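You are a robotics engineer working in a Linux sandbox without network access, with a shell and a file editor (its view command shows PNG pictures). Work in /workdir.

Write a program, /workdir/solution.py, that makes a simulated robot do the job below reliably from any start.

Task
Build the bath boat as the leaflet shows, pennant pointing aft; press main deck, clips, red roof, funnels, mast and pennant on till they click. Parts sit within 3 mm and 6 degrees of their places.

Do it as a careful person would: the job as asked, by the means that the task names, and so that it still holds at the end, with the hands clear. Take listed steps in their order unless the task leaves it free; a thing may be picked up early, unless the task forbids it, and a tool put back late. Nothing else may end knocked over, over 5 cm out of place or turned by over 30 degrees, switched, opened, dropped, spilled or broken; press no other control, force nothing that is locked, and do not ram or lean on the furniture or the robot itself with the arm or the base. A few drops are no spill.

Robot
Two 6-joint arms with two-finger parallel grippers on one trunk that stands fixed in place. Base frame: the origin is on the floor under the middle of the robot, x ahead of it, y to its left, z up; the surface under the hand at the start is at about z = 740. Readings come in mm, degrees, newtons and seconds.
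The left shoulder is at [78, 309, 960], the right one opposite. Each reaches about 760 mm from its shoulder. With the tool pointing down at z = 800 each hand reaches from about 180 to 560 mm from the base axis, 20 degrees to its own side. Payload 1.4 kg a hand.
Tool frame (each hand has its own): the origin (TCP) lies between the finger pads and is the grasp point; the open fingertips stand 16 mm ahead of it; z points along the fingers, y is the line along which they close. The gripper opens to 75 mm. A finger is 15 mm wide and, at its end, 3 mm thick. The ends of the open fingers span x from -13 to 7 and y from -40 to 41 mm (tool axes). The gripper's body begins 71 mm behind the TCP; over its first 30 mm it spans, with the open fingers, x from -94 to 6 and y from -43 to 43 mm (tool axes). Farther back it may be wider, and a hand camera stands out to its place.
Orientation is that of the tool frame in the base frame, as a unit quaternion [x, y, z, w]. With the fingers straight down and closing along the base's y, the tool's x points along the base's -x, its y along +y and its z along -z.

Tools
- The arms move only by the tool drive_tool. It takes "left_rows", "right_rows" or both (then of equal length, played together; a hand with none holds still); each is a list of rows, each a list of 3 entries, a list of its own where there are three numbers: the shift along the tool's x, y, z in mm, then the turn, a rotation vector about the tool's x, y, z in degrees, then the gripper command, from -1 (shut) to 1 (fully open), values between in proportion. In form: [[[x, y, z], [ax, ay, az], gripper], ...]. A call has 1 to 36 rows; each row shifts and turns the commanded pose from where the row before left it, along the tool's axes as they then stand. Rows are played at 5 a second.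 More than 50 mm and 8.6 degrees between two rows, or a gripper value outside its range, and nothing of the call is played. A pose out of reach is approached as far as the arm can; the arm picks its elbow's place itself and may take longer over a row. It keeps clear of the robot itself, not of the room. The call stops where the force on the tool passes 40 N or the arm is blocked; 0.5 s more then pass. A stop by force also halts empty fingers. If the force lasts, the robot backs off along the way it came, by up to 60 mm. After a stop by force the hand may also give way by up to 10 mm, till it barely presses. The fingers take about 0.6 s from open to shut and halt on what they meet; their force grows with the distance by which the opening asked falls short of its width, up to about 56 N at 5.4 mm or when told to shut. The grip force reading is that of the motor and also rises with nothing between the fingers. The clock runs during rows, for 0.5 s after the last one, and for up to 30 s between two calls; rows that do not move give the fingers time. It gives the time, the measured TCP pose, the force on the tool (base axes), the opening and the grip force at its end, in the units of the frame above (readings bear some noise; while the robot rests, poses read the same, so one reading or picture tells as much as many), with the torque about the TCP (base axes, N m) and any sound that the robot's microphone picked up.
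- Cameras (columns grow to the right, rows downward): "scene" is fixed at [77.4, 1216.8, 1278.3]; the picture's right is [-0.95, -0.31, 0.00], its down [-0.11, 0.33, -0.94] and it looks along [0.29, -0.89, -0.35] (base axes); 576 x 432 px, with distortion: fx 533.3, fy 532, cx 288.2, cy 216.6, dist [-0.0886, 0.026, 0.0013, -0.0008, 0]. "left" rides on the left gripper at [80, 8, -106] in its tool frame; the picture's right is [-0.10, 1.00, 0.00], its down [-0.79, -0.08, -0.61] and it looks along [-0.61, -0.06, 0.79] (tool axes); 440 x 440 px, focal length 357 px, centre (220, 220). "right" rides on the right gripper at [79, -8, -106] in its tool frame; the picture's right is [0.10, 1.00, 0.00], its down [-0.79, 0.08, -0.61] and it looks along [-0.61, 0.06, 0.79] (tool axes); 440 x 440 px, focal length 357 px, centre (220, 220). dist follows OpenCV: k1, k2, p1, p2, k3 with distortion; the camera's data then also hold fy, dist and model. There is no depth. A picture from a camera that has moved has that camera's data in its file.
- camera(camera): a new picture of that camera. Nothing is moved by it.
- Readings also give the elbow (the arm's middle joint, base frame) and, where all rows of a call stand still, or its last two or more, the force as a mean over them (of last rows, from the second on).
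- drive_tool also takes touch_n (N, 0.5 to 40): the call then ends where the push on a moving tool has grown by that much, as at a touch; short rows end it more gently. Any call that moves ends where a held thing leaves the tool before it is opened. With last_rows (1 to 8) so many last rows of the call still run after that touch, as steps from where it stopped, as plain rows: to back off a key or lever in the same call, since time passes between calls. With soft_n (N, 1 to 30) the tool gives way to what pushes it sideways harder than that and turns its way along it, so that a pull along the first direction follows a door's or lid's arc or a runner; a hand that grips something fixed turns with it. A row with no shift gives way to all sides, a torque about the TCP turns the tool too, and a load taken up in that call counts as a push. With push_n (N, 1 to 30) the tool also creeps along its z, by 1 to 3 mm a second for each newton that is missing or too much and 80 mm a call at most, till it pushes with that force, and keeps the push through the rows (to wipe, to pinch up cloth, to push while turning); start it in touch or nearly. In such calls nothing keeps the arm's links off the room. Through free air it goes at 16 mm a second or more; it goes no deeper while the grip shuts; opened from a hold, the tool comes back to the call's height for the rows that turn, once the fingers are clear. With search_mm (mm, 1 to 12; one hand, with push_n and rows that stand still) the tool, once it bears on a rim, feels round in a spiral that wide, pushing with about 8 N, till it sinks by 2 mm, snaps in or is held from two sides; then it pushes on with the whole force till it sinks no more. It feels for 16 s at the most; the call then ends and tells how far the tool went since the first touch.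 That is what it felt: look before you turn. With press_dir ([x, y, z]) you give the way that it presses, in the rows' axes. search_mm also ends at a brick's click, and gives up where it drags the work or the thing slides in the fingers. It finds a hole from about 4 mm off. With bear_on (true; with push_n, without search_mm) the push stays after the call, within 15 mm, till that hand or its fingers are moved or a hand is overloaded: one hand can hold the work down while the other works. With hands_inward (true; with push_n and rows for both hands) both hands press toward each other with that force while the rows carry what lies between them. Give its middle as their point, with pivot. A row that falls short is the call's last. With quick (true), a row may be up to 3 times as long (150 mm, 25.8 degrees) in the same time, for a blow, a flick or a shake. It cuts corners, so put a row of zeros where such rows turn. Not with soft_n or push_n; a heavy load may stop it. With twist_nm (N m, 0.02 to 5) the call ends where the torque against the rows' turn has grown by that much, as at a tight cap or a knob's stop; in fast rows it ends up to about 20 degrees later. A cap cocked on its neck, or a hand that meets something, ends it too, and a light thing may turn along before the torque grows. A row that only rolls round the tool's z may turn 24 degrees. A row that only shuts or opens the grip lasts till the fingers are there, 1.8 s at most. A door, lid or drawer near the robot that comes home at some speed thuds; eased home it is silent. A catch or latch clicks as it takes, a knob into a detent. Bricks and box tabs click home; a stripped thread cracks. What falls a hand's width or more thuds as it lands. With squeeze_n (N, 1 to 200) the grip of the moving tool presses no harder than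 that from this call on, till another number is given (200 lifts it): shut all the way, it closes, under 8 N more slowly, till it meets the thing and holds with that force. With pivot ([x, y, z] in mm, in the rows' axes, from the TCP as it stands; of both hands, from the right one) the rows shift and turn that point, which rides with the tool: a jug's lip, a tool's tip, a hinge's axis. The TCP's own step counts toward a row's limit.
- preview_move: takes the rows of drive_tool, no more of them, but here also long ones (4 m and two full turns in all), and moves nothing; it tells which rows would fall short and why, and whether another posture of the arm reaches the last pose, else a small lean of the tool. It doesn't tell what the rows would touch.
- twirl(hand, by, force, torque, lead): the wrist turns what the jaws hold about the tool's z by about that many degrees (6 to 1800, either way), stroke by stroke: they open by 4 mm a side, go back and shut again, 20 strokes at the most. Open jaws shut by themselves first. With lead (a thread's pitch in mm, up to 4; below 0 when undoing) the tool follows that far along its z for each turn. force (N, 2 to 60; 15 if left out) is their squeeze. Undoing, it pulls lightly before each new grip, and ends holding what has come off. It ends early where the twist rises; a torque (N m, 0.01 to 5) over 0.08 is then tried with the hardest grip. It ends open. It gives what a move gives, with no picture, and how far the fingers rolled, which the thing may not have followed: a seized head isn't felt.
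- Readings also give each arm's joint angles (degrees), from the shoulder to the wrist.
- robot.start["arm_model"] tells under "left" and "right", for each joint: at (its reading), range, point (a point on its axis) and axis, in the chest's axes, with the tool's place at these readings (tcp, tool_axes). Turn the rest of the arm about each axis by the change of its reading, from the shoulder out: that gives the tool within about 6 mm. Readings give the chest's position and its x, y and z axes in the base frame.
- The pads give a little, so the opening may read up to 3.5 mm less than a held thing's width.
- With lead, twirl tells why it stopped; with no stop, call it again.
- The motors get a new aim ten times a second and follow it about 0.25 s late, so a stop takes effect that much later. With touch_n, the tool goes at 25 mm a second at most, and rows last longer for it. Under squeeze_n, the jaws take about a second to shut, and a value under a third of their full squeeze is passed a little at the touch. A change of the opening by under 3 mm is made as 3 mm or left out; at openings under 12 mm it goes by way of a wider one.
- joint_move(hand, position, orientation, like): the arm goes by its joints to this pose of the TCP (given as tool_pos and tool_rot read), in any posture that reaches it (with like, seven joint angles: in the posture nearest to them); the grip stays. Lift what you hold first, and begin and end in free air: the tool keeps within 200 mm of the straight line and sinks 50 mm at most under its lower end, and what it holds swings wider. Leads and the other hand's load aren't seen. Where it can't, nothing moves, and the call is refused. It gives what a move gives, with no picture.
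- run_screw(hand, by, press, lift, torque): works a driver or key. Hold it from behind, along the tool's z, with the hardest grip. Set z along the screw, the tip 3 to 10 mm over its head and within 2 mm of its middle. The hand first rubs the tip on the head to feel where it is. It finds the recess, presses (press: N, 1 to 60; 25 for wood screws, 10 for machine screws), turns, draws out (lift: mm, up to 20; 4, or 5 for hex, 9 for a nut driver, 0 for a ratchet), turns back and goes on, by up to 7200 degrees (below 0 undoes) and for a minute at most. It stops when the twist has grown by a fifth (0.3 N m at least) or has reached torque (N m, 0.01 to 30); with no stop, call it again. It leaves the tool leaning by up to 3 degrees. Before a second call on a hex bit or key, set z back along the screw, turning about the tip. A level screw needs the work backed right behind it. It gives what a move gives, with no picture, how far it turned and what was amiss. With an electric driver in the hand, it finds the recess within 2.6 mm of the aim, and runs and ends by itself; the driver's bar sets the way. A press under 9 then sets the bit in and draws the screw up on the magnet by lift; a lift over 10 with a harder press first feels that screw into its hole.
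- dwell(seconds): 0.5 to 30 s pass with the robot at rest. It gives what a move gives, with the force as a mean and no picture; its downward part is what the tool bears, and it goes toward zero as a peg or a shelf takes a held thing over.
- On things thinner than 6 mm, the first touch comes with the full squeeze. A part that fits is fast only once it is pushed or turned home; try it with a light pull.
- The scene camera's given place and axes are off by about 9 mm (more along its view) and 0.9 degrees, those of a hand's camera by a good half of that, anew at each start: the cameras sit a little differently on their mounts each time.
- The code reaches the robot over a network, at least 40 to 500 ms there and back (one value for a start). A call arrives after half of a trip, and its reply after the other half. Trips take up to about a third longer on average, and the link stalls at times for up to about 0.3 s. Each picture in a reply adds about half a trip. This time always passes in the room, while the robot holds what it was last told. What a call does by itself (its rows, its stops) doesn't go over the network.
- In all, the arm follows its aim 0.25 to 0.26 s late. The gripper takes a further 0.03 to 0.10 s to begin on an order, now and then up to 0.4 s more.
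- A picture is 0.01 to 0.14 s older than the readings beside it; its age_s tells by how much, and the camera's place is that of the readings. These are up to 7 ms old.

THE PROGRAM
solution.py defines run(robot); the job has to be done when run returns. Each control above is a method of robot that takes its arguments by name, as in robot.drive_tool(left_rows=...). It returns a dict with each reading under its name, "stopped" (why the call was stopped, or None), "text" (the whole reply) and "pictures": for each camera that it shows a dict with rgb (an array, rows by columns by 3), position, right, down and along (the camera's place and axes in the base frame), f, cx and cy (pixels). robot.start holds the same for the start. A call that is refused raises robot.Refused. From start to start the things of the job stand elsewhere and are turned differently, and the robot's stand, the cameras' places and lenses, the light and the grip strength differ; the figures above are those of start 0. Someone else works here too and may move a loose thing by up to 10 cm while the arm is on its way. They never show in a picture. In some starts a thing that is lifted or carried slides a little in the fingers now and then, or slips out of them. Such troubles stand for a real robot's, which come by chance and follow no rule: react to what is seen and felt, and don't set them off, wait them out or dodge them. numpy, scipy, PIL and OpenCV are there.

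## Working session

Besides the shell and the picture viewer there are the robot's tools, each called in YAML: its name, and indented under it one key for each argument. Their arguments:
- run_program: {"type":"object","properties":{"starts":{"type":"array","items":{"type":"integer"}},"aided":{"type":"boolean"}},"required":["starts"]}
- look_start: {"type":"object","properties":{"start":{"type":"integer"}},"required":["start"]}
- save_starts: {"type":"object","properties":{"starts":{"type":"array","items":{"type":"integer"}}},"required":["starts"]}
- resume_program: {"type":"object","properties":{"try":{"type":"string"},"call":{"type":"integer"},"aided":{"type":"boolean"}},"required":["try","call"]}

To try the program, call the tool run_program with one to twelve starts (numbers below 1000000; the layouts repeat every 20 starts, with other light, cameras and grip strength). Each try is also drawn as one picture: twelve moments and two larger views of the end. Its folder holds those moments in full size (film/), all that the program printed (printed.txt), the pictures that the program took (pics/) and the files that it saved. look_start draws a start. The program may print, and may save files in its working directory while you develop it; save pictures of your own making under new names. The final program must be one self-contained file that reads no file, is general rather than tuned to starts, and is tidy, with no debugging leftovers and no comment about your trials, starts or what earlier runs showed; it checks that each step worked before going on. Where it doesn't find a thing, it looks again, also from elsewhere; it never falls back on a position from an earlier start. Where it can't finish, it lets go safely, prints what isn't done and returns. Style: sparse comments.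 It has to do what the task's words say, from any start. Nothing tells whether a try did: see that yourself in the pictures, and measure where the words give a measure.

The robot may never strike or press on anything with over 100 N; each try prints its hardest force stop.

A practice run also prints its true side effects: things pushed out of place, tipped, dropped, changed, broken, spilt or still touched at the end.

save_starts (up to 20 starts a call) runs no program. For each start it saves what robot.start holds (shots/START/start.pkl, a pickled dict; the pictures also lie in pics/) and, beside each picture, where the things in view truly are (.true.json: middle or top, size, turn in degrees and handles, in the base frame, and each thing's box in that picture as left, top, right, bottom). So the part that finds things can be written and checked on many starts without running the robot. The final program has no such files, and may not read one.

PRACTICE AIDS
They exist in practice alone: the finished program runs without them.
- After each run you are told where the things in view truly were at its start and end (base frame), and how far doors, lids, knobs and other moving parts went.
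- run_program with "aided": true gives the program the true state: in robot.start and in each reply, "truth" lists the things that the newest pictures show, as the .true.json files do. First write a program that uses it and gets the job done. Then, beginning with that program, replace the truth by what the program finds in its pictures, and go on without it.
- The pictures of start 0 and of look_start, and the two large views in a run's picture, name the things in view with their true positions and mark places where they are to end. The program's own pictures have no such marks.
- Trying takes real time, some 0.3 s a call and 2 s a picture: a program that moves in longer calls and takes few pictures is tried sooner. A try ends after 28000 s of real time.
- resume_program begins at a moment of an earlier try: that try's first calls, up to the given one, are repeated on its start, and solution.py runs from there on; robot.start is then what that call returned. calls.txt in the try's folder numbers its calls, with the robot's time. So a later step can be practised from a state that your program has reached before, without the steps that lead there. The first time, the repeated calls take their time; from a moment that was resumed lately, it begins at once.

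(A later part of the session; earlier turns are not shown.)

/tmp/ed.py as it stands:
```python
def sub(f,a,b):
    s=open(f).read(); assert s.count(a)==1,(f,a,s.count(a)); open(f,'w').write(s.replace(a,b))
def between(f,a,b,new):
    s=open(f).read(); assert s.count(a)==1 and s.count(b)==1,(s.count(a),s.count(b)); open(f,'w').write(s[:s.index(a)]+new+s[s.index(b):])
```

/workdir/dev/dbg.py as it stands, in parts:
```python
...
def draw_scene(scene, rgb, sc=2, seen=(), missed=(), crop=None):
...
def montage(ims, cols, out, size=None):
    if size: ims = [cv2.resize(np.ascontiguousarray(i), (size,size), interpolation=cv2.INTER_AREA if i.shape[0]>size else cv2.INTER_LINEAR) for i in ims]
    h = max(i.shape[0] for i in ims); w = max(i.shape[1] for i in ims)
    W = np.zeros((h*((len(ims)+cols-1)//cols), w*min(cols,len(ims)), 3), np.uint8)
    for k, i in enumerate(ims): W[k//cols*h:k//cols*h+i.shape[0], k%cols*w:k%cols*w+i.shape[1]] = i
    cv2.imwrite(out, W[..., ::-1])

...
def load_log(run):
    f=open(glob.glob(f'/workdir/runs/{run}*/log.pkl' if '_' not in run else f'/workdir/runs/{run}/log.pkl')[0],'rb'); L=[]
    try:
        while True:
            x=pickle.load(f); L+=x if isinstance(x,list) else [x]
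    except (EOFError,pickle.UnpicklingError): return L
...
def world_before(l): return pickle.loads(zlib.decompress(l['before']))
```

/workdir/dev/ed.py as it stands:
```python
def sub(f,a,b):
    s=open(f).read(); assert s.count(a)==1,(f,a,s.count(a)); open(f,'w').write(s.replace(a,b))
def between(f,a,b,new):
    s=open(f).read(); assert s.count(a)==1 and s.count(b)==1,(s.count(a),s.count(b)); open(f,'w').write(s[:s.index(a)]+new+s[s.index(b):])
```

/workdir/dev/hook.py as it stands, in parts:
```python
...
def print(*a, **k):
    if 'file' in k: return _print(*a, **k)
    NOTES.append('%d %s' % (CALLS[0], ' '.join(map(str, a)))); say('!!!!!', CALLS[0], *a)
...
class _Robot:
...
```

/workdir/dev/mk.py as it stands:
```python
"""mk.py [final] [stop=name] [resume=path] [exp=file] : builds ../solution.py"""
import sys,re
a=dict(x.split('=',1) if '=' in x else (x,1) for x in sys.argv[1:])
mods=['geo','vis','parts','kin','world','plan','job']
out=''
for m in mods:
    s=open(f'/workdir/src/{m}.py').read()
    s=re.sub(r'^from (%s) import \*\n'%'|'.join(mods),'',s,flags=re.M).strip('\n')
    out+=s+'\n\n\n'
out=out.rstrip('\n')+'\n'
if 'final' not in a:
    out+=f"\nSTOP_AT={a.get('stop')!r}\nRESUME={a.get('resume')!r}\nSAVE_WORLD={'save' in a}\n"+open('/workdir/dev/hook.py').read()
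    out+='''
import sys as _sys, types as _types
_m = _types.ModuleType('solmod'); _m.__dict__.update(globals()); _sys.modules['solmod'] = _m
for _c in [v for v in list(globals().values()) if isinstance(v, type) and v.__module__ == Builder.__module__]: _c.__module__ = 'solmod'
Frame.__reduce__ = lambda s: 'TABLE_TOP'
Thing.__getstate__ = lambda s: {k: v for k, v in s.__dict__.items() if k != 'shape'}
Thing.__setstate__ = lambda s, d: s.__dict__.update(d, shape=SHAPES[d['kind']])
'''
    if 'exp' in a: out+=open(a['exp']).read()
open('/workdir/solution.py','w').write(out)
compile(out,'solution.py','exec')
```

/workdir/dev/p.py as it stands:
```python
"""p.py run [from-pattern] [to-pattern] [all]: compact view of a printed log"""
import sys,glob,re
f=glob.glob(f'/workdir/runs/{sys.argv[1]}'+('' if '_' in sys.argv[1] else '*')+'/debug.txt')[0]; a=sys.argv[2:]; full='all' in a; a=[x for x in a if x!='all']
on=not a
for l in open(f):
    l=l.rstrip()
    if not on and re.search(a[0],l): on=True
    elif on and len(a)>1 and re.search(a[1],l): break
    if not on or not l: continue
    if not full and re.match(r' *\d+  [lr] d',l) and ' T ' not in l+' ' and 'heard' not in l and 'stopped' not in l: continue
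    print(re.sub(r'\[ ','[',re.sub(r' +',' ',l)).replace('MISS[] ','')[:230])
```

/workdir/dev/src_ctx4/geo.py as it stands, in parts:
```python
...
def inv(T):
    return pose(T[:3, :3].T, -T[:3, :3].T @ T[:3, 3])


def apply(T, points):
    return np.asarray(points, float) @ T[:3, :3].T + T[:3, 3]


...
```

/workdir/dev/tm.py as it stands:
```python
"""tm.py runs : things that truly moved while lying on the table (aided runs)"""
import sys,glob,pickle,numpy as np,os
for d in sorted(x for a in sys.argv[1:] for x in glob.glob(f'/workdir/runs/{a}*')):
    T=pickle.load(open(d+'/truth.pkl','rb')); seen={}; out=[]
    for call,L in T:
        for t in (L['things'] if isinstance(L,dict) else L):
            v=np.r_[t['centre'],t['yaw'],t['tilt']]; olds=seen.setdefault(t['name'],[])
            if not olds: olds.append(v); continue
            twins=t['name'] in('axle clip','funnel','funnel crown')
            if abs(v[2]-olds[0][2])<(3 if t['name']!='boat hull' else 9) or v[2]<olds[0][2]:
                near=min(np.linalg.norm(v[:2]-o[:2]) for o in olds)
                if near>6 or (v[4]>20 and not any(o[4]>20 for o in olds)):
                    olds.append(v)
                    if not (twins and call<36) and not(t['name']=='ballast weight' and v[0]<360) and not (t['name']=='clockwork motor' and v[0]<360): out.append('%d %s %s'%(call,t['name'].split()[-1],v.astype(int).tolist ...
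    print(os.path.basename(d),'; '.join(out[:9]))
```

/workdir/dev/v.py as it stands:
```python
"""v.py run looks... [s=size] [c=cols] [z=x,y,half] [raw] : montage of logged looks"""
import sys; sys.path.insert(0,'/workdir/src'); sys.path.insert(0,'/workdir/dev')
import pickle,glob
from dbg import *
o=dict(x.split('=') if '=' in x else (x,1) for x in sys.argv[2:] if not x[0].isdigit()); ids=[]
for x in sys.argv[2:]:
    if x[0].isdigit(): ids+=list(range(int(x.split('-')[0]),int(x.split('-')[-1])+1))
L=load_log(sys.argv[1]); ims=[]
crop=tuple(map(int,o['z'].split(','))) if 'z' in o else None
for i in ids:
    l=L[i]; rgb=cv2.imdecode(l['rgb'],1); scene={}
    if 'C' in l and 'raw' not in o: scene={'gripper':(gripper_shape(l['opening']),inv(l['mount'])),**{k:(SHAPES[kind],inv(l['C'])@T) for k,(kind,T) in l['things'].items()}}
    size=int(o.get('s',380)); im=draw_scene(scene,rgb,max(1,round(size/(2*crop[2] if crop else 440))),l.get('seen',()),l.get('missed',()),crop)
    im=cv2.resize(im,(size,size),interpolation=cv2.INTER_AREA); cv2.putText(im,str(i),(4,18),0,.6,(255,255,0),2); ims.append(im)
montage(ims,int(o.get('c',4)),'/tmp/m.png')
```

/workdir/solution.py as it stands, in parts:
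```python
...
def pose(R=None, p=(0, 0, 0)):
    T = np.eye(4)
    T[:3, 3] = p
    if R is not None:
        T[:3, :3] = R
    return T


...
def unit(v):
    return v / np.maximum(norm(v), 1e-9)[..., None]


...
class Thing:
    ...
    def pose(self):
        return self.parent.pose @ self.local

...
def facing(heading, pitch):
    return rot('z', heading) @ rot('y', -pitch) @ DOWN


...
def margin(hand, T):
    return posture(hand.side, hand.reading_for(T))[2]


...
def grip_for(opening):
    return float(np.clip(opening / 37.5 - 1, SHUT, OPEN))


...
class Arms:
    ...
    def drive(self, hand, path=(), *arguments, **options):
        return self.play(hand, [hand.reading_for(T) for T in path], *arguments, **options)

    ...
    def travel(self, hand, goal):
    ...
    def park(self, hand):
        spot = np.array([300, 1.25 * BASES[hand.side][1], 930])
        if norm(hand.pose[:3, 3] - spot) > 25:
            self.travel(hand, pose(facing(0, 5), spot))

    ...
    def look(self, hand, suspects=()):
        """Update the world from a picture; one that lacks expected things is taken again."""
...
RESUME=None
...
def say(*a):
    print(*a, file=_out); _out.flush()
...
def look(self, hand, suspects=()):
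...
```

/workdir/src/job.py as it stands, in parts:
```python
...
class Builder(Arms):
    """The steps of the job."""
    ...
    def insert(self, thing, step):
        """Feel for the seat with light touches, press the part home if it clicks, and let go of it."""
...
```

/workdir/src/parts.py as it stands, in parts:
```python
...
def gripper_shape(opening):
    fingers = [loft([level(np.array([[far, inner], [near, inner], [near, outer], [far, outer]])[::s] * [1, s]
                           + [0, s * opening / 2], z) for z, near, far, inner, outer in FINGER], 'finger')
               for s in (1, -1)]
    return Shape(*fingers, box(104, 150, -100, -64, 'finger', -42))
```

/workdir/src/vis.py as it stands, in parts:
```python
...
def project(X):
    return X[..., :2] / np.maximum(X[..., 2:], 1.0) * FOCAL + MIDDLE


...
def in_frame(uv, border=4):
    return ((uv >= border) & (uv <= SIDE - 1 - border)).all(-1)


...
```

```bash
cd /workdir; export OMP_NUM_THREADS=1 OPENBLAS_NUM_THREADS=1; python3 dev/tm.py 024; python3 dev/p.py 024_start7 "===== mast" "Trouble" | cut -c1-200 | head -24; python3 dev/p.py 024_start4 "===== starboard funnel" "Trouble" | cut -c1-200 | tail -32; grep -n heard runs/024_start7/debug.txt | grep -v snap | head
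```

```text
024_start4 50 hull [350, 46, 762, -90, 0]; 145 wheel [350, 174, 770, -89, 90]; 679 crown [538, -285, 752, -90, 0]
024_start7 46 hull [360, 48, 762, -89, 0]; 105 weight [360, 15, 756, -88, 1]; 175 wheel [359, 172, 770, -88, 90]; 337 ring [545, -350, 749, -79, 0]; 337 roof [645, -349, 751, -77, 0]
===== mast call 509 t 913.3
 512 LOOK#142 l hull:78 deck:50 roof:95 funne:89 crown:93 crown:96 0.5s
 514 LOOK#143 l hull:63 sun:91 funne:94 funne:95 crown:96 0.9s
 517 LOOK#144 r hull:75 deck:50 funne:90 crown:67 0.9s
 520 LOOK#145 l funne:94 funne:93 crown:96 0.3s
 522 LOOK#146 l hull:96 deck:72 sun:72 roof:83 wheel:99 orang:76 funne:91 funne:92 crown:95 0.7s
 524 LOOK#147 l hull:99 deck:48 funne:94 funne:94 0.4s
 527 LOOK#148 r funne:88 0.2s
 529 LOOK#149 r hull:71 deck:73 roof:66 wheel:67 wheel:88 orang:77 funne:89 life:52 crown:92 1.6s
 532 LOOK#150 l 0.2s
 534 LOOK#151 l hull:66 deck:80 sun:60 wheel:64 roof:86 wheel:85 blue:66 orang:80 life:49 clip:77 green:76 clip:77 crown:90 1.5s
 537 LOOK#152 r hull:62 funne:89 penna:94 funne:89 crown:83 crown:90 0.4s
 539 LOOK#153 r funne:84 funne:80 0.3s
 542 LOOK#154 l hull:75 wheel:76 clip:86 0.3s
 545 LOOK#155 r hull:69 deck:84 orang:77 funne:90 funne:90 crown:92 crown:96 1.1s
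 548 LOOK#156 l 0.2s
 551 LOOK#157 r funne:90 0.3s
 553 LOOK#158 r funne:91 penna:89 crown:73 crown:69 0.3s
 555 LOOK#159 r funne:82 0.3s
 558 LOOK#160 l hull:73 wheel:67 deck:81 green:70 clip:73 clip:81 0.5s
 560 LOOK#161 l 0.2s
 562 LOOK#162 l 0.2s
 564 LOOK#163 l 0.2s
 567 LOOK#164 r penna:85 0.2s
===== starboard funnel call 536 t 750.2
 grasp funnel 17 right yaw 45 pitch 25 spin 0 at [0. 0. 24.] gap 5.5 cost 4.1 thing [582.2 -208.4 744.5] -90.0 tilt 0 0.4s
 538 LOOK#153 r funne:89 crown:81 0.2s
 541 LOOK#154 r funne:85 crown:73 crown:92 0.2s
 544 LOOK#155 r funne:76 crown:67 crown:91 0.3s
 546 LOOK#156 r funne:74 hull:80 deck:84 sun:64 cabin:66 roof:74 wheel:74 wheel:87 mast:93 funne:86 orang:77 blue:78 life:77 green:76 clip:80 clip:80 1.0s
 548 LOOK#157 r funne:72 hull:83 deck:82 mast:83 cabin:87 sun:79 wheel:95 wheel:90 orang:78 funne:85 blue:79 life:77 clip:74 rel [-0.3 2.3 34.3 0.6 0.3 0.1] 0.8s
 550 LOOK#158 r funne:71 hull:85 deck:82 mast:78 cabin:92 sun:82 wheel:82 orang:77 funne:89 roof:66 blue:78 clip:70 rel [1.2 0.9 14. 0.1 -0.1 -0.3] 0.8s
 553 r d[0.1 0.9 -7. ] e[0.1 0.6 1.5] F[-1 -1 1] o19.1 T rel [-0.9 -0.1 6.7 0.2 0.2 -0.3] {'stops so far': '1, the hardest at 41 N'}
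 554 r d[0.2 0.6 -5.8] e[0.3 1.3 3.8] F[-1 -1 11] o19.1 T rel [-1.4 0.2 0.8 0.2 0.2 -0.3] {'stops so far': '1, the hardest at 41 N'}
 555 LOOK#159 r funne:70 hull:82 deck:83 mast:83 cabin:89 sun:79 orang:74 wheel:54 funne:91 wheel:81 blue:80 clip:76 rel [-0.6 0.5 1.3 0.2 0.2 -0.5] 0.9s
 556 r d[-1.1 0.1 -0.6] e[8.2 9.4 7.1] F[-1 -2 14] o19.1 T rel [-0.6 -0.5 0.7 0.4 0.1 -0.4] {'stops so far': '1, the hardest at 41 N'}
 557 r d[0. -0.5 -0.2] e[11.6 12.4 9.4] F[-2 -2 16] o19.1 T rel [-0.1 -0.6 0.5 0.2 -0.1 -0.4] {'stops so far': '1, the hardest at 41 N'}
 558 r d[-0.4 -0.3 -0.3] e[14.6 15.6 11.5] F[-1 -2 17] o19.1 T rel [0.2 -1. 0.2 0.2 -0.1 -0.4] {'stops so far': '1, the hardest at 41 N'}
 559 r d[-0.8 -0.4 -1. ] e[17.3 18.7 12.7] F[-2 -3 23] o19.1 T rel [0.5 -1.8 -0.8 0.3 -0. -0.4] {'stops so far': '1, the hardest at 41 N'}
 560 r d[-1.3 -1.3 -1.3] e[19.5 20.8 13.7] F[-1 -2 23] o19.1 T rel [2. -3.3 -2.2 0. -0.5 -0.3] {'stops so far': '1, the hardest at 41 N'}
 561 r d[-1.2 -1.4 -1.2] e[21.8 22.9 14.7] F[0 0 24] o19.1 T rel [3.5 -4.6 -3.4 -0. -0.7 -0.3] {'stops so far': '1, the hardest at 41 N'}
 562 r d[-0.4 -1.5 -3.1] e[24.9 24.8 13.7] F[0 0 25] o19.1 T rel [5.3 -5.2 -6.5 -0.4 -1. -0.5] {'stops so far': '1, the hardest at 41 N'}
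 563 r d[4.3 6.5 6.9] e[-0. 1.9 4.7] F[-4 -5 14] o19.1 T rel [-1.8 -0.1 0.6 0.5 0.1 -0.4] {'stops so far': '1, the hardest at 41 N'}
 564 r d[-0.7 -1.1 -3.6] e F[-1 -1 3] o33.9 T {'stops so far': '1, the hardest at 41 N'}
 568 LOOK#160 r hull:80 deck:83 cabin:85 sun:72 mast:91 roof:71 wheel:65 wheel:89 funne:84 orang:78 funne:86 blue:72 life:82 green:82 clip:73 clip:74 own[-0.5 0.3 0.8 0.4 0.2 0. ] 1.1s
 570 LOOK#161 r hull:79 deck:81 sun:75 cabin:86 roof:70 wheel:65 wheel:86 mast:89 funne:85 funne:86 orang:78 blue:80 life:79 green:85 clip:77 clip:79 0.8s
 572 LOOK#162 r hull:80 deck:83 cabin:85 sun:74 mast:86 wheel:70 roof:70 wheel:89 funne:82 orang:79 funne:86 blue:79 life:82 green:82 clip:78 clip:82 1.0s
 575 r d[3.1 3.1 -2.6] e[3.6 3.8 5.1] F[0 0 7] o0.0 T {'stops so far': '1, the hardest at 41 N'}
 576 r d[-2.1 -2.4 -1.1] e[9.6 9.7 8.2] F[0 0 11] o0.0 T {'stops so far': '1, the hardest at 41 N'}
 577 r d[-1.5 -1.9 -0.6] e[11.4 11.1 10.3] F[-1 -1 14] o0.0 T {'stops so far': '1, the hardest at 41 N'}
 578 r d[-0.6 -0.4 -0.6] e[14.2 14.1 12.2] F[-1 -1 17] o0.0 T {'stops so far': '1, the hardest at 41 N'}
 579 r d[0.5 0.7 -0.7] e[18. 18.2 14. ] F[0 -1 20] o0.0 T {'stops so far': '1, the hardest at 41 N'}
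 580 r d[0.2 -1. -2.2] e[21.6 20.6 14.1] F[0 0 21] o0.0 T {'stops so far': '1, the hardest at 41 N'}
 581 r d[-0.2 -0.8 -0.7] e[24.8 23.3 15.8] F[-1 -1 22] o0.0 T {'stops so far': '1, the hardest at 41 N'}
 584 LOOK#163 r hull:80 deck:86 sun:73 cabin:85 roof:70 wheel:65 wheel:87 mast:89 funne:86 funne:86 orang:78 blue:77 life:84 green:84 clip:80 clip:83 own[-0.4 0.2 0.9 0.6 0.4 0. ] 1.0s
```

```bash
cd /workdir; export OMP_NUM_THREADS=1 OPENBLAS_NUM_THREADS=1; python3 dev/p.py 024_start7 "===== life ring" "not where" all | cut -c1-200 | head -24;  python3 dev/v.py 024_start7 91-96 s=440 c=3
```

```text
===== life ring call 319 t 557.1
 grasp life ring 9 right yaw 60 pitch 10 spin 0 at [0. 0. 2.8] gap 1.3 cost 5.3 thing [559.9 -353.6 744.5] -90.1 tilt 0 1.3s
 320 r d[202.5 -383.2 -13.2] e[-0.4 1.8 -0.3] F[8 -1 0] o75.1
 321 LOOK#86 r roof:86 wheel:88 life:80 mast:75 funne:90 penna:86 funne:85 crown:94 crown:94 0.4s
 322 r d[2.1 0.9 -44.9] e[0.8 2.4 1.2] F[7 0 -1] o46.9
 323 LOOK#87 r roof:74 wheel:93 mast:82 life:84 penna:87 crown:91 crown:83 0.4s
 324 r d[-2.4 -2.6 -21.1] e[-0.4 -0.4 0.3] F[-1 1 1] o46.9
 325 r d[4. 4. -18.4] e[3.4 3.8 7.1] F[0 0 11] o46.9
 326 LOOK#88 r roof:57 mast:66 wheel:91 life:82 penna:83 crown:85 crown:84 0.6s
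 327 r d[-2.4 1. -3.5] e[3.4 6.2 7.3] F[1 -1 22] o46.9
 328 r d[-4.9 -2. -4.2] e[-1.4 4.1 3. ] F[-1 -2 28] o47.3
 329 r d[0.7 -0.1 -2. ] e[-1.1 3.8 0.3] F[-2 -1 29] o47.3
 330 r d[0.7 -2.5 -0.5] e[-0.3 1.3 0. ] F[-1 -1 29] o47.3
 331 r d[1.9 -0.7 0.2] e[1.7 0.2 0.2] F[-4 0 28] o46.9
 332 r d[17.3 -15.7 -5. ] e F[0 2 20] o0.0
 333 r d[17.3 -9.2 4. ] e F[3 2 14] o45.6 T
 334 r d[-20.1 -3.9 28.6] e[-20.1 -4.2 -17.8] F[9 -1 -2] o46.2
!!!!! 334 Trouble: the fingers missed the life ring
===== life ring call 334 t 585.3
 grasp life ring 9 right yaw 75 pitch 10 spin 0 at [0. 0. 2.8] gap 1.3 cost 5.3 thing [559.6 -353.5 744.5] -90.1 tilt 0 1.2s
 335 r d[-1.1 -0.4 71.2] e[-1.1 -0.4 2. ] F[6 0 -1] o46.2
 336 r d[-12.4 28. -6.9] e[1.9 -0.6 -0.7] F[4 -1 0] o75.1
 338 LOOK#90+ r wheel:76 life:83 penna:89 funne:89 green:77 funne:88 crown:95 orang:88 roof:83 MISS['mast 15'] MOVED['life ring 9[-17.8 -2.7 -0.2]'] 0.9s
```

View /tmp/m.png

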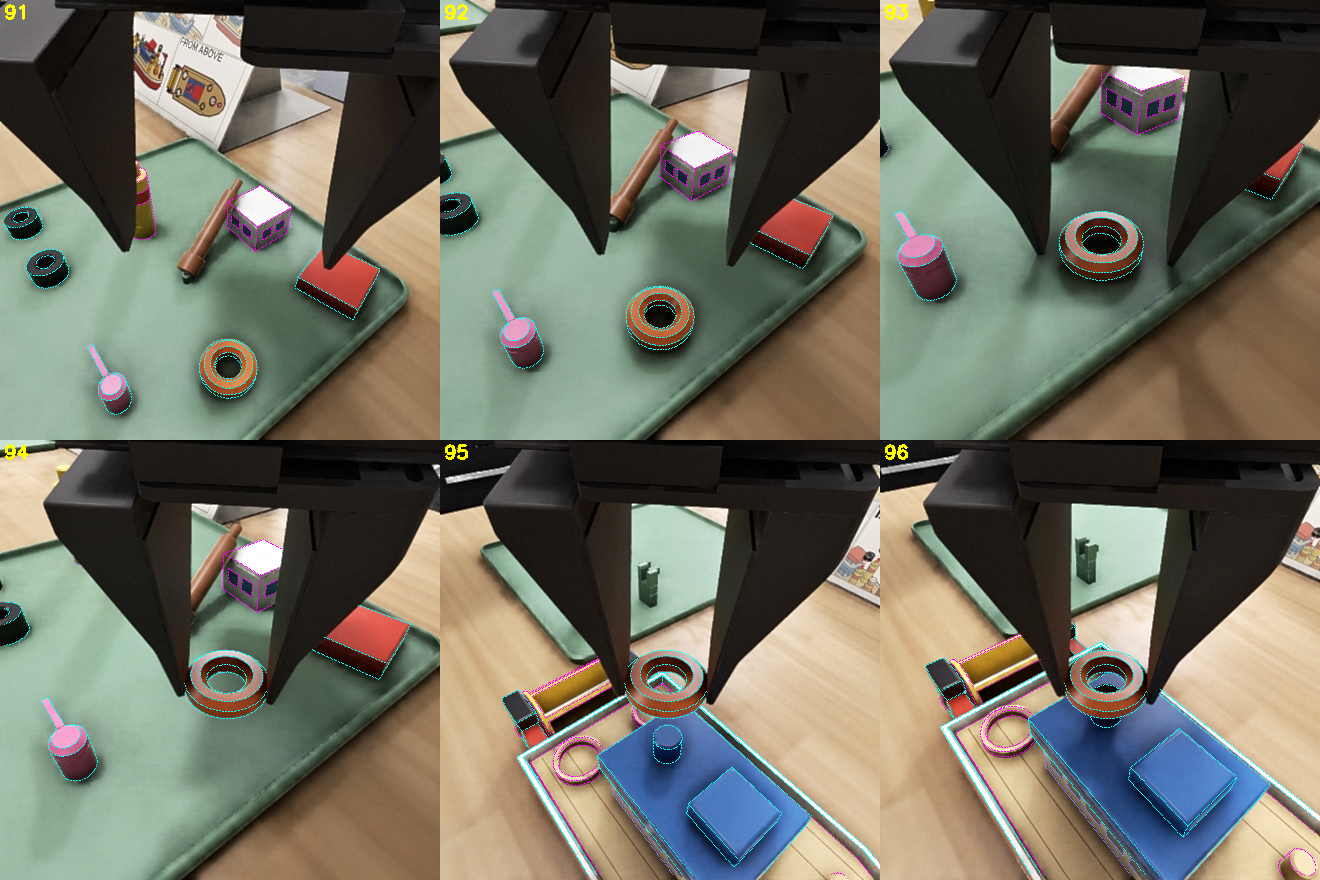

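```bash
cd /workdir; export OMP_NUM_THREADS=1 OPENBLAS_NUM_THREADS=1; python3 dev/p.py 023_start0 "===== life ring" "PLACED" all | cut -c1-150 | sed -n 14,42p; cat > dev/tg.py <<'E'
"""finds logged looks in which the other hand's gripper is in view; draws the model over it"""
import sys; sys.path.insert(0,'/workdir/src'); sys.path.insert(0,'/workdir/dev')
from dbg import *
out=[]
for run in sys.argv[1:]:
    for i,l in enumerate(load_log(run)):
        if 'C' not in l: continue
        W=world_before(l); o=next(h for h in W.hands.values() if h.side!=l['side']); T=inv(l['C'])@o.pose
        X=apply(T,[[0,0,16],[-90,0,-60],[0,0,-70]])
        if in_frame(project(X),-20).all() and X[:,2].min()>50: out.append((run,i,l,T,o.opening,X[:,2].mean())); print(run,i,X[:,2].mean().round(),o.opening,project(X).round().ravel())
E
python3 dev/tg.py 024_start4 024_start7 023_start7; ls runs/006*; ls runs/006*/pics | wc -l
```

```text
 290 LOOK#86 r life:45 hull:79 deck:68 sun:74 cabin:71 wheel:71 clip:57 clip:69 rel [0.4 -1.3 47.9 0.1 0.2 -0.4] 1.1s
 291 r d[1.5 1.5 -30.1] e[0.2 1. 0.6] F[-1 -1 0] o31.3 rel [-1.1 0.1 17.8 0.1 0. 0.2]
 292 LOOK#87 r hull:72 deck:65 sun:70 cabin:76 wheel:78 clip:55 clip:61 MISS['life ring 9'] rel [-1.1 0.2 17.1 0.3 0.1 0.2] 1.0s
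 293 r d[215.9 -423.9 5.4] e[0.2 -2.9 -0.7] F[-10 1 0] o31.3
 294 LOOK#88 r life:50 roof:79 funne:76 mast:70 wheel:69 funne:77 penna:80 0.3s
 295 r d[-2.5 7.5 -75. ] e[-2.2 2. 1. ] F[0 1 1] o31.3
 296 r d[0.8 -1.4 -3.2] e[-0.7 0.3 0.4] F[4 0 0] o31.3
 297 r d[2.1 -0.6 -1.9] e[1.1 0.1 -0.5] F[-10 0 1] o31.3
 298 r d[0.3 -0.1 0.4] e[0.8 0.2 0.4] F[-4 1 1] o31.3
 299 r d[-1.3 0.3 -0.8] e[-0.5 0.5 -0.5] F[1 0 -1] o31.3
 300 r d[1.3 -0.1 0.4] e[1.1 0.3 0.1] F[-3 1 0] o31.3
 301 r d[-2.4 -0.5 -15.7] e[-1.4 -0. 0.9] F[0 1 2] o31.3 T
 302 r d[1.1 -1.4 0.2] e F[-4 0 2] o46.1 T
 303 r d[-2.6 -0.3 40.7] e[-2.6 -0.3 -4.2] F[0 1 -1] o46.1
!!!!! 303 Trouble: the life ring is not held as it should be
===== life ring call 303 t 413.1
 grasp life ring 9 right yaw 15 pitch 15 spin 0 at [0. 0. 2.8] gap 0.6 cost 5.5 thing [572.8 -339. 744.6] -90.2 tilt 0 1.1s
 304 r d[0.2 -1. 55.1] e[0.2 -1. 2.1] F[7 0 0] o46.1
 305 r d[2.8 3. -1.9] e[0.8 -0.5 0.3] F[10 -1 1] o75.1
 306 LOOK#89 r mast:71 roof:93 funne:72 wheel:77 life:78 0.3s
 307 r d[-0.9 2. -42.9] e[0.3 -0. 4.5] F[-1 0 1] o47.0
 308 LOOK#90 r mast:73 roof:95 wheel:69 life:81 funne:78 MOVED['life ring 9[-5.5 5.9 -0.5]'] 0.3s
 309 r d[-7.4 7.9 -29.5] e[-0.2 1.7 -3. ] F[1 0 0] o47.0
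 310 r d[0.8 -1.5 -20.7] e[0.2 0.4 0.8] F[-4 1 1] o47.0
 312 LOOK#92+ r mast:65 penna:62 wheel:72 roof:88 funne:77 life:80 MOVED['life ring 9[-33.1 32.2 0.3]'] 1.2s
 313 r d[-0. 0.2 0.1] e F[-3 0 1] o47.0 T
 314 r d[-0.9 0.5 43.7] e[-0.5 0.9 -1.2] F[-6 0 0] o47.0
!!!!! 314 Trouble: the fingers missed the life ring
===== life ring call 314 t 424.4
024_start4 148 457.0 74.5 [330. 327. 267. 393. 341. 400.]
024_start4 152 447.0 74.5 [334. 347. 269. 414. 344. 422.]
calls.txt
film
film.png
log.pkl
pics
printed.txt
solution.py
22
```

```bash
cd /workdir; ls runs/024_start7/ck_* | head -30 | tr '\n' ' '; cat > dev/e_side.py <<'E'
def experiment(b):
    L, R = b.hands
    b.park(L)
    for k, (head, op) in enumerate(((20, 47), (100, 47), (20, 75), (20, 20))):
        b.travel(R, pose(facing(head, 10), (380, -30, 880)))
        b.drive(R, grip=grip_for(op), rest=4)
        spot = apply(R.pose, (-45, 0, -45))
        best = None
        for pitch in (70, 60, 50, 45):
            Rm = facing(-65, pitch); T = pose(Rm, spot - Rm @ apply(L.mount, 270 * unit(np.array([0, -0.3, 1]))))
            if margin(L, T) > 5: break
        say('pitch', pitch, margin(L, T), T[:3, 3])
        if k == 0: b.travel(L, T)
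        b.look(L)
        b.look(R)
    b.park(L)
E
python3 dev/mk.py resume=$(ls runs/024_start7/ck_* | sort -t_ -k3 -n | head -1 | xargs realpath) exp=dev/e_side.py; grep RESUME= solution.py
```

```text
runs/024_start7/ck_110.pkl runs/024_start7/ck_152.pkl runs/024_start7/ck_180.pkl runs/024_start7/ck_222.pkl runs/024_start7/ck_265.pkl runs/024_start7/ck_293.pkl runs/024_start7/ck_319.pkl runs/024_start7/ck_334.pkl runs/024_start7/ck_338.pkl runs/024_start7/ck_34.pkl runs/024_start7/ck_366.pkl runs/024_start7/ck_394.pkl runs/024_start7/ck_425.pkl runs/024_start7/ck_452.pkl runs/024_start7/ck_479.pkl runs/024_start7/ck_509.pkl runs/024_start7/ck_574.pkl runs/024_start7/ck_622.pkl runs/024_start7/ck_675.pkl runs/024_start7/ck_695.pkl runs/024_start7/ck_715.pkl runs/024_start7/ck_724.pkl runs/024_start7/ck_74.pkl RESUME='/workdir/runs/024_start7/ck_34.pkl'
```

resume_program:
  try: "024_start7"
  call: 34

```text
start 7: the program crashed; ended at 67 s after 0 calls; force stops 0; side effects: none; picture: runs/025_start7/film.png
truly, at the start (base frame, mm): boat hull middle [527.0, 59.0, 762.0], turned -89.0 degrees; ballast weight middle [429.0, 446.0, 755.0], turned -91.0 degrees; clockwork motor middle [427.0, 361.0, 757.0], turned -91.0 degrees; paddle wheel middle [453.0, 268.0, 775.0], turned -91.0 degrees; saloon cabin middle [506.0, 444.0, 760.0], turned -91.0 degrees; sun deck middle [641.0, -178.0, 757.0], turned -91.0 degrees; wheelhouse middle [639.0, -273.0, 758.0], turned -91.0 degrees; life ring middle [563.0, -347.0, 749.0], turned -91.0 degrees; funnel crown middle [491.0, -156.0, 752.0], turned -91.0 degrees; funnel crown middle [490.0, -216.0, 752.0], turned -91.0 degrees; blue sailor middle [416.0, -335.0, 767.0], turned -91.0 degrees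; green sailor middle [419.0, -164.0, 767.0], turned -91.0 degrees; orange sailor middle [418.0, -250.0, 767.0], turned -91.0 degrees; boat deck middle [632.0, 356.0, 755.0], turned -91.0 degrees; axle clip middle [535.0, 379.0, 756.0], turned -91.0 degrees; axle clip middle [534.0, 319.0, 756.0], turned -91.0 degrees
truly, at the end (base frame, mm): boat hull middle [527.0, 59.0, 762.0], turned -89.0 degrees; ballast weight middle [429.0, 446.0, 755.0], turned -91.0 degrees; clockwork motor middle [427.0, 361.0, 757.0], turned -91.0 degrees; paddle wheel middle [453.0, 268.0, 775.0], turned -91.0 degrees; sun deck middle [641.0, -178.0, 757.0], turned -91.0 degrees; wheelhouse middle [639.0, -273.0, 758.0], turned -91.0 degrees; life ring middle [563.0, -347.0, 749.0], turned -91.0 degrees; funnel crown middle [491.0, -156.0, 752.0], turned -91.0 degrees; funnel crown middle [490.0, -216.0, 752.0], turned -91.0 degrees; blue sailor middle [416.0, -335.0, 767.0], turned -91.0 degrees; green sailor middle [419.0, -164.0, 767.0], turned -91.0 degrees; orange sailor middle [418.0, -250.0, 767.0], turned -91.0 degrees; wheelhouse roof middle [638.0, -348.0, 751.0], turned -91.0 degrees; funnel middle [566.0, -157.0, 778.0], turned -91.0 degrees; funnel middle [565.0, -217.0, 778.0], turned -91.0 degrees; mast middle [564.0, -282.0, 786.0], turned -91.0 degrees
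Traceback (most recent call last):
  File "solution.py", line 1759, in run
    b = Builder(_Robot(robot)); t0 = _time.time()
  File "solution.py", line 1384, in __init__
    super().__init__(robot)
    ~~~~~~~~~~~~~~~~^^^^^^^
  File "solution.py", line 1221, in __init__
    hand.mount = hand.given_mount = inv(hand.read) @ camera_pose(robot.start['pictures'][hand.side])
                                                                 ~~~~~~~~~~~~~~~~~~~~~~~^^^^^^^^^^^
KeyError: 'right'
```

```bash
cd /workdir; python3 - <<'E'
import sys; sys.path.insert(0,'/workdir/dev')
from ed import *
sub('dev/hook.py',"    b = Builder(_Robot(robot)); t0 = _time.time()","    b = Builder.__new__(Builder) if RESUME else Builder(_Robot(robot)); b.robot = _Robot(robot); t0 = _time.time()")
E
python3 dev/mk.py resume=/workdir/runs/024_start7/ck_34.pkl exp=dev/e_side.py
```

```text
(no output)
```

resume_program:
  try: "024_start7"
  call: 34

```text
start 7: the program ran to its end; ended at 113 s after 19 calls; force stops 0; side effects: none; picture: runs/026_start7/film.png
truly, at the start (base frame, mm): boat hull middle [527.0, 59.0, 762.0], turned -89.0 degrees; ballast weight middle [429.0, 446.0, 755.0], turned -91.0 degrees; clockwork motor middle [427.0, 361.0, 757.0], turned -91.0 degrees; paddle wheel middle [453.0, 268.0, 775.0], turned -91.0 degrees; saloon cabin middle [506.0, 444.0, 760.0], turned -91.0 degrees; sun deck middle [641.0, -178.0, 757.0], turned -91.0 degrees; wheelhouse middle [639.0, -273.0, 758.0], turned -91.0 degrees; life ring middle [563.0, -347.0, 749.0], turned -91.0 degrees; funnel crown middle [491.0, -156.0, 752.0], turned -91.0 degrees; funnel crown middle [490.0, -216.0, 752.0], turned -91.0 degrees; blue sailor middle [416.0, -335.0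, 767.0], turned -91.0 degrees; green sailor middle [419.0, -164.0, 767.0], turned -91.0 degrees; orange sailor middle [418.0, -250.0, 767.0], turned -91.0 degrees; boat deck middle [632.0, 356.0, 755.0], turned -91.0 degrees; axle clip middle [535.0, 379.0, 756.0], turned -91.0 degrees; axle clip middle [534.0, 319.0, 756.0], turned -91.0 degrees
truly, at the end (base frame, mm): boat hull middle [527.0, 59.0, 762.0], turned -89.0 degrees; ballast weight middle [429.0, 446.0, 755.0], turned -91.0 degrees; clockwork motor middle [427.0, 361.0, 757.0], turned -91.0 degrees; paddle wheel middle [453.0, 268.0, 775.0], turned -91.0 degrees; saloon cabin middle [506.0, 444.0, 760.0], turned -91.0 degrees; sun deck middle [641.0, -178.0, 757.0], turned -91.0 degrees; wheelhouse middle [639.0, -273.0, 758.0], turned -91.0 degrees; life ring middle [563.0, -347.0, 749.0], turned -91.0 degrees; funnel crown middle [491.0, -156.0, 752.0], turned -91.0 degrees; funnel crown middle [490.0, -216.0, 752.0], turned -91.0 degrees; blue sailor middle [416.0, -335.0, 767.0], turned -91.0 degrees; green sailor middle [419.0, -164.0, 767.0], turned -91.0 degrees; orange sailor middle [418.0, -250.0, 767.0], turned -91.0 degrees; boat deck middle [632.0, 356.0, 755.0], turned -91.0 degrees; axle clip middle [534.0, 319.0, 756.0], turned -91.0 degrees; wheelhouse roof middle [638.0, -348.0, 751.0], turned -91.0 degrees

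named 1 calls 53 looks 8 real 28 cpu 5
```

```bash
cd /workdir; export OMP_NUM_THREADS=1; cat > dev/tg.py <<'E'
"""tg.py run ids: the other hand's gripper in a logged look, with the finger model and a grid in the tool's y=0 plane"""
import sys; sys.path.insert(0,'/workdir/src'); sys.path.insert(0,'/workdir/dev')
from dbg import *
L=load_log(sys.argv[1]); ims=[]
for i in map(int,sys.argv[2:]):
    l=L[i]; W=world_before(l); o=next(h for h in W.hands.values() if h.side!=l['side']); T=inv(l['C'])@o.pose; rgb=cv2.imdecode(l['rgb'],1)
    rgb=((rgb/255.)**0.55*255).astype(np.uint8)
    ims.append(draw_scene({'g':(gripper_shape(o.opening),T)},rgb,2,missed=['g']))
montage(ims,2,'/tmp/m.png')
E
python3 dev/tg.py 026_start7 0 2 4 6
```

```text
(no output)
```

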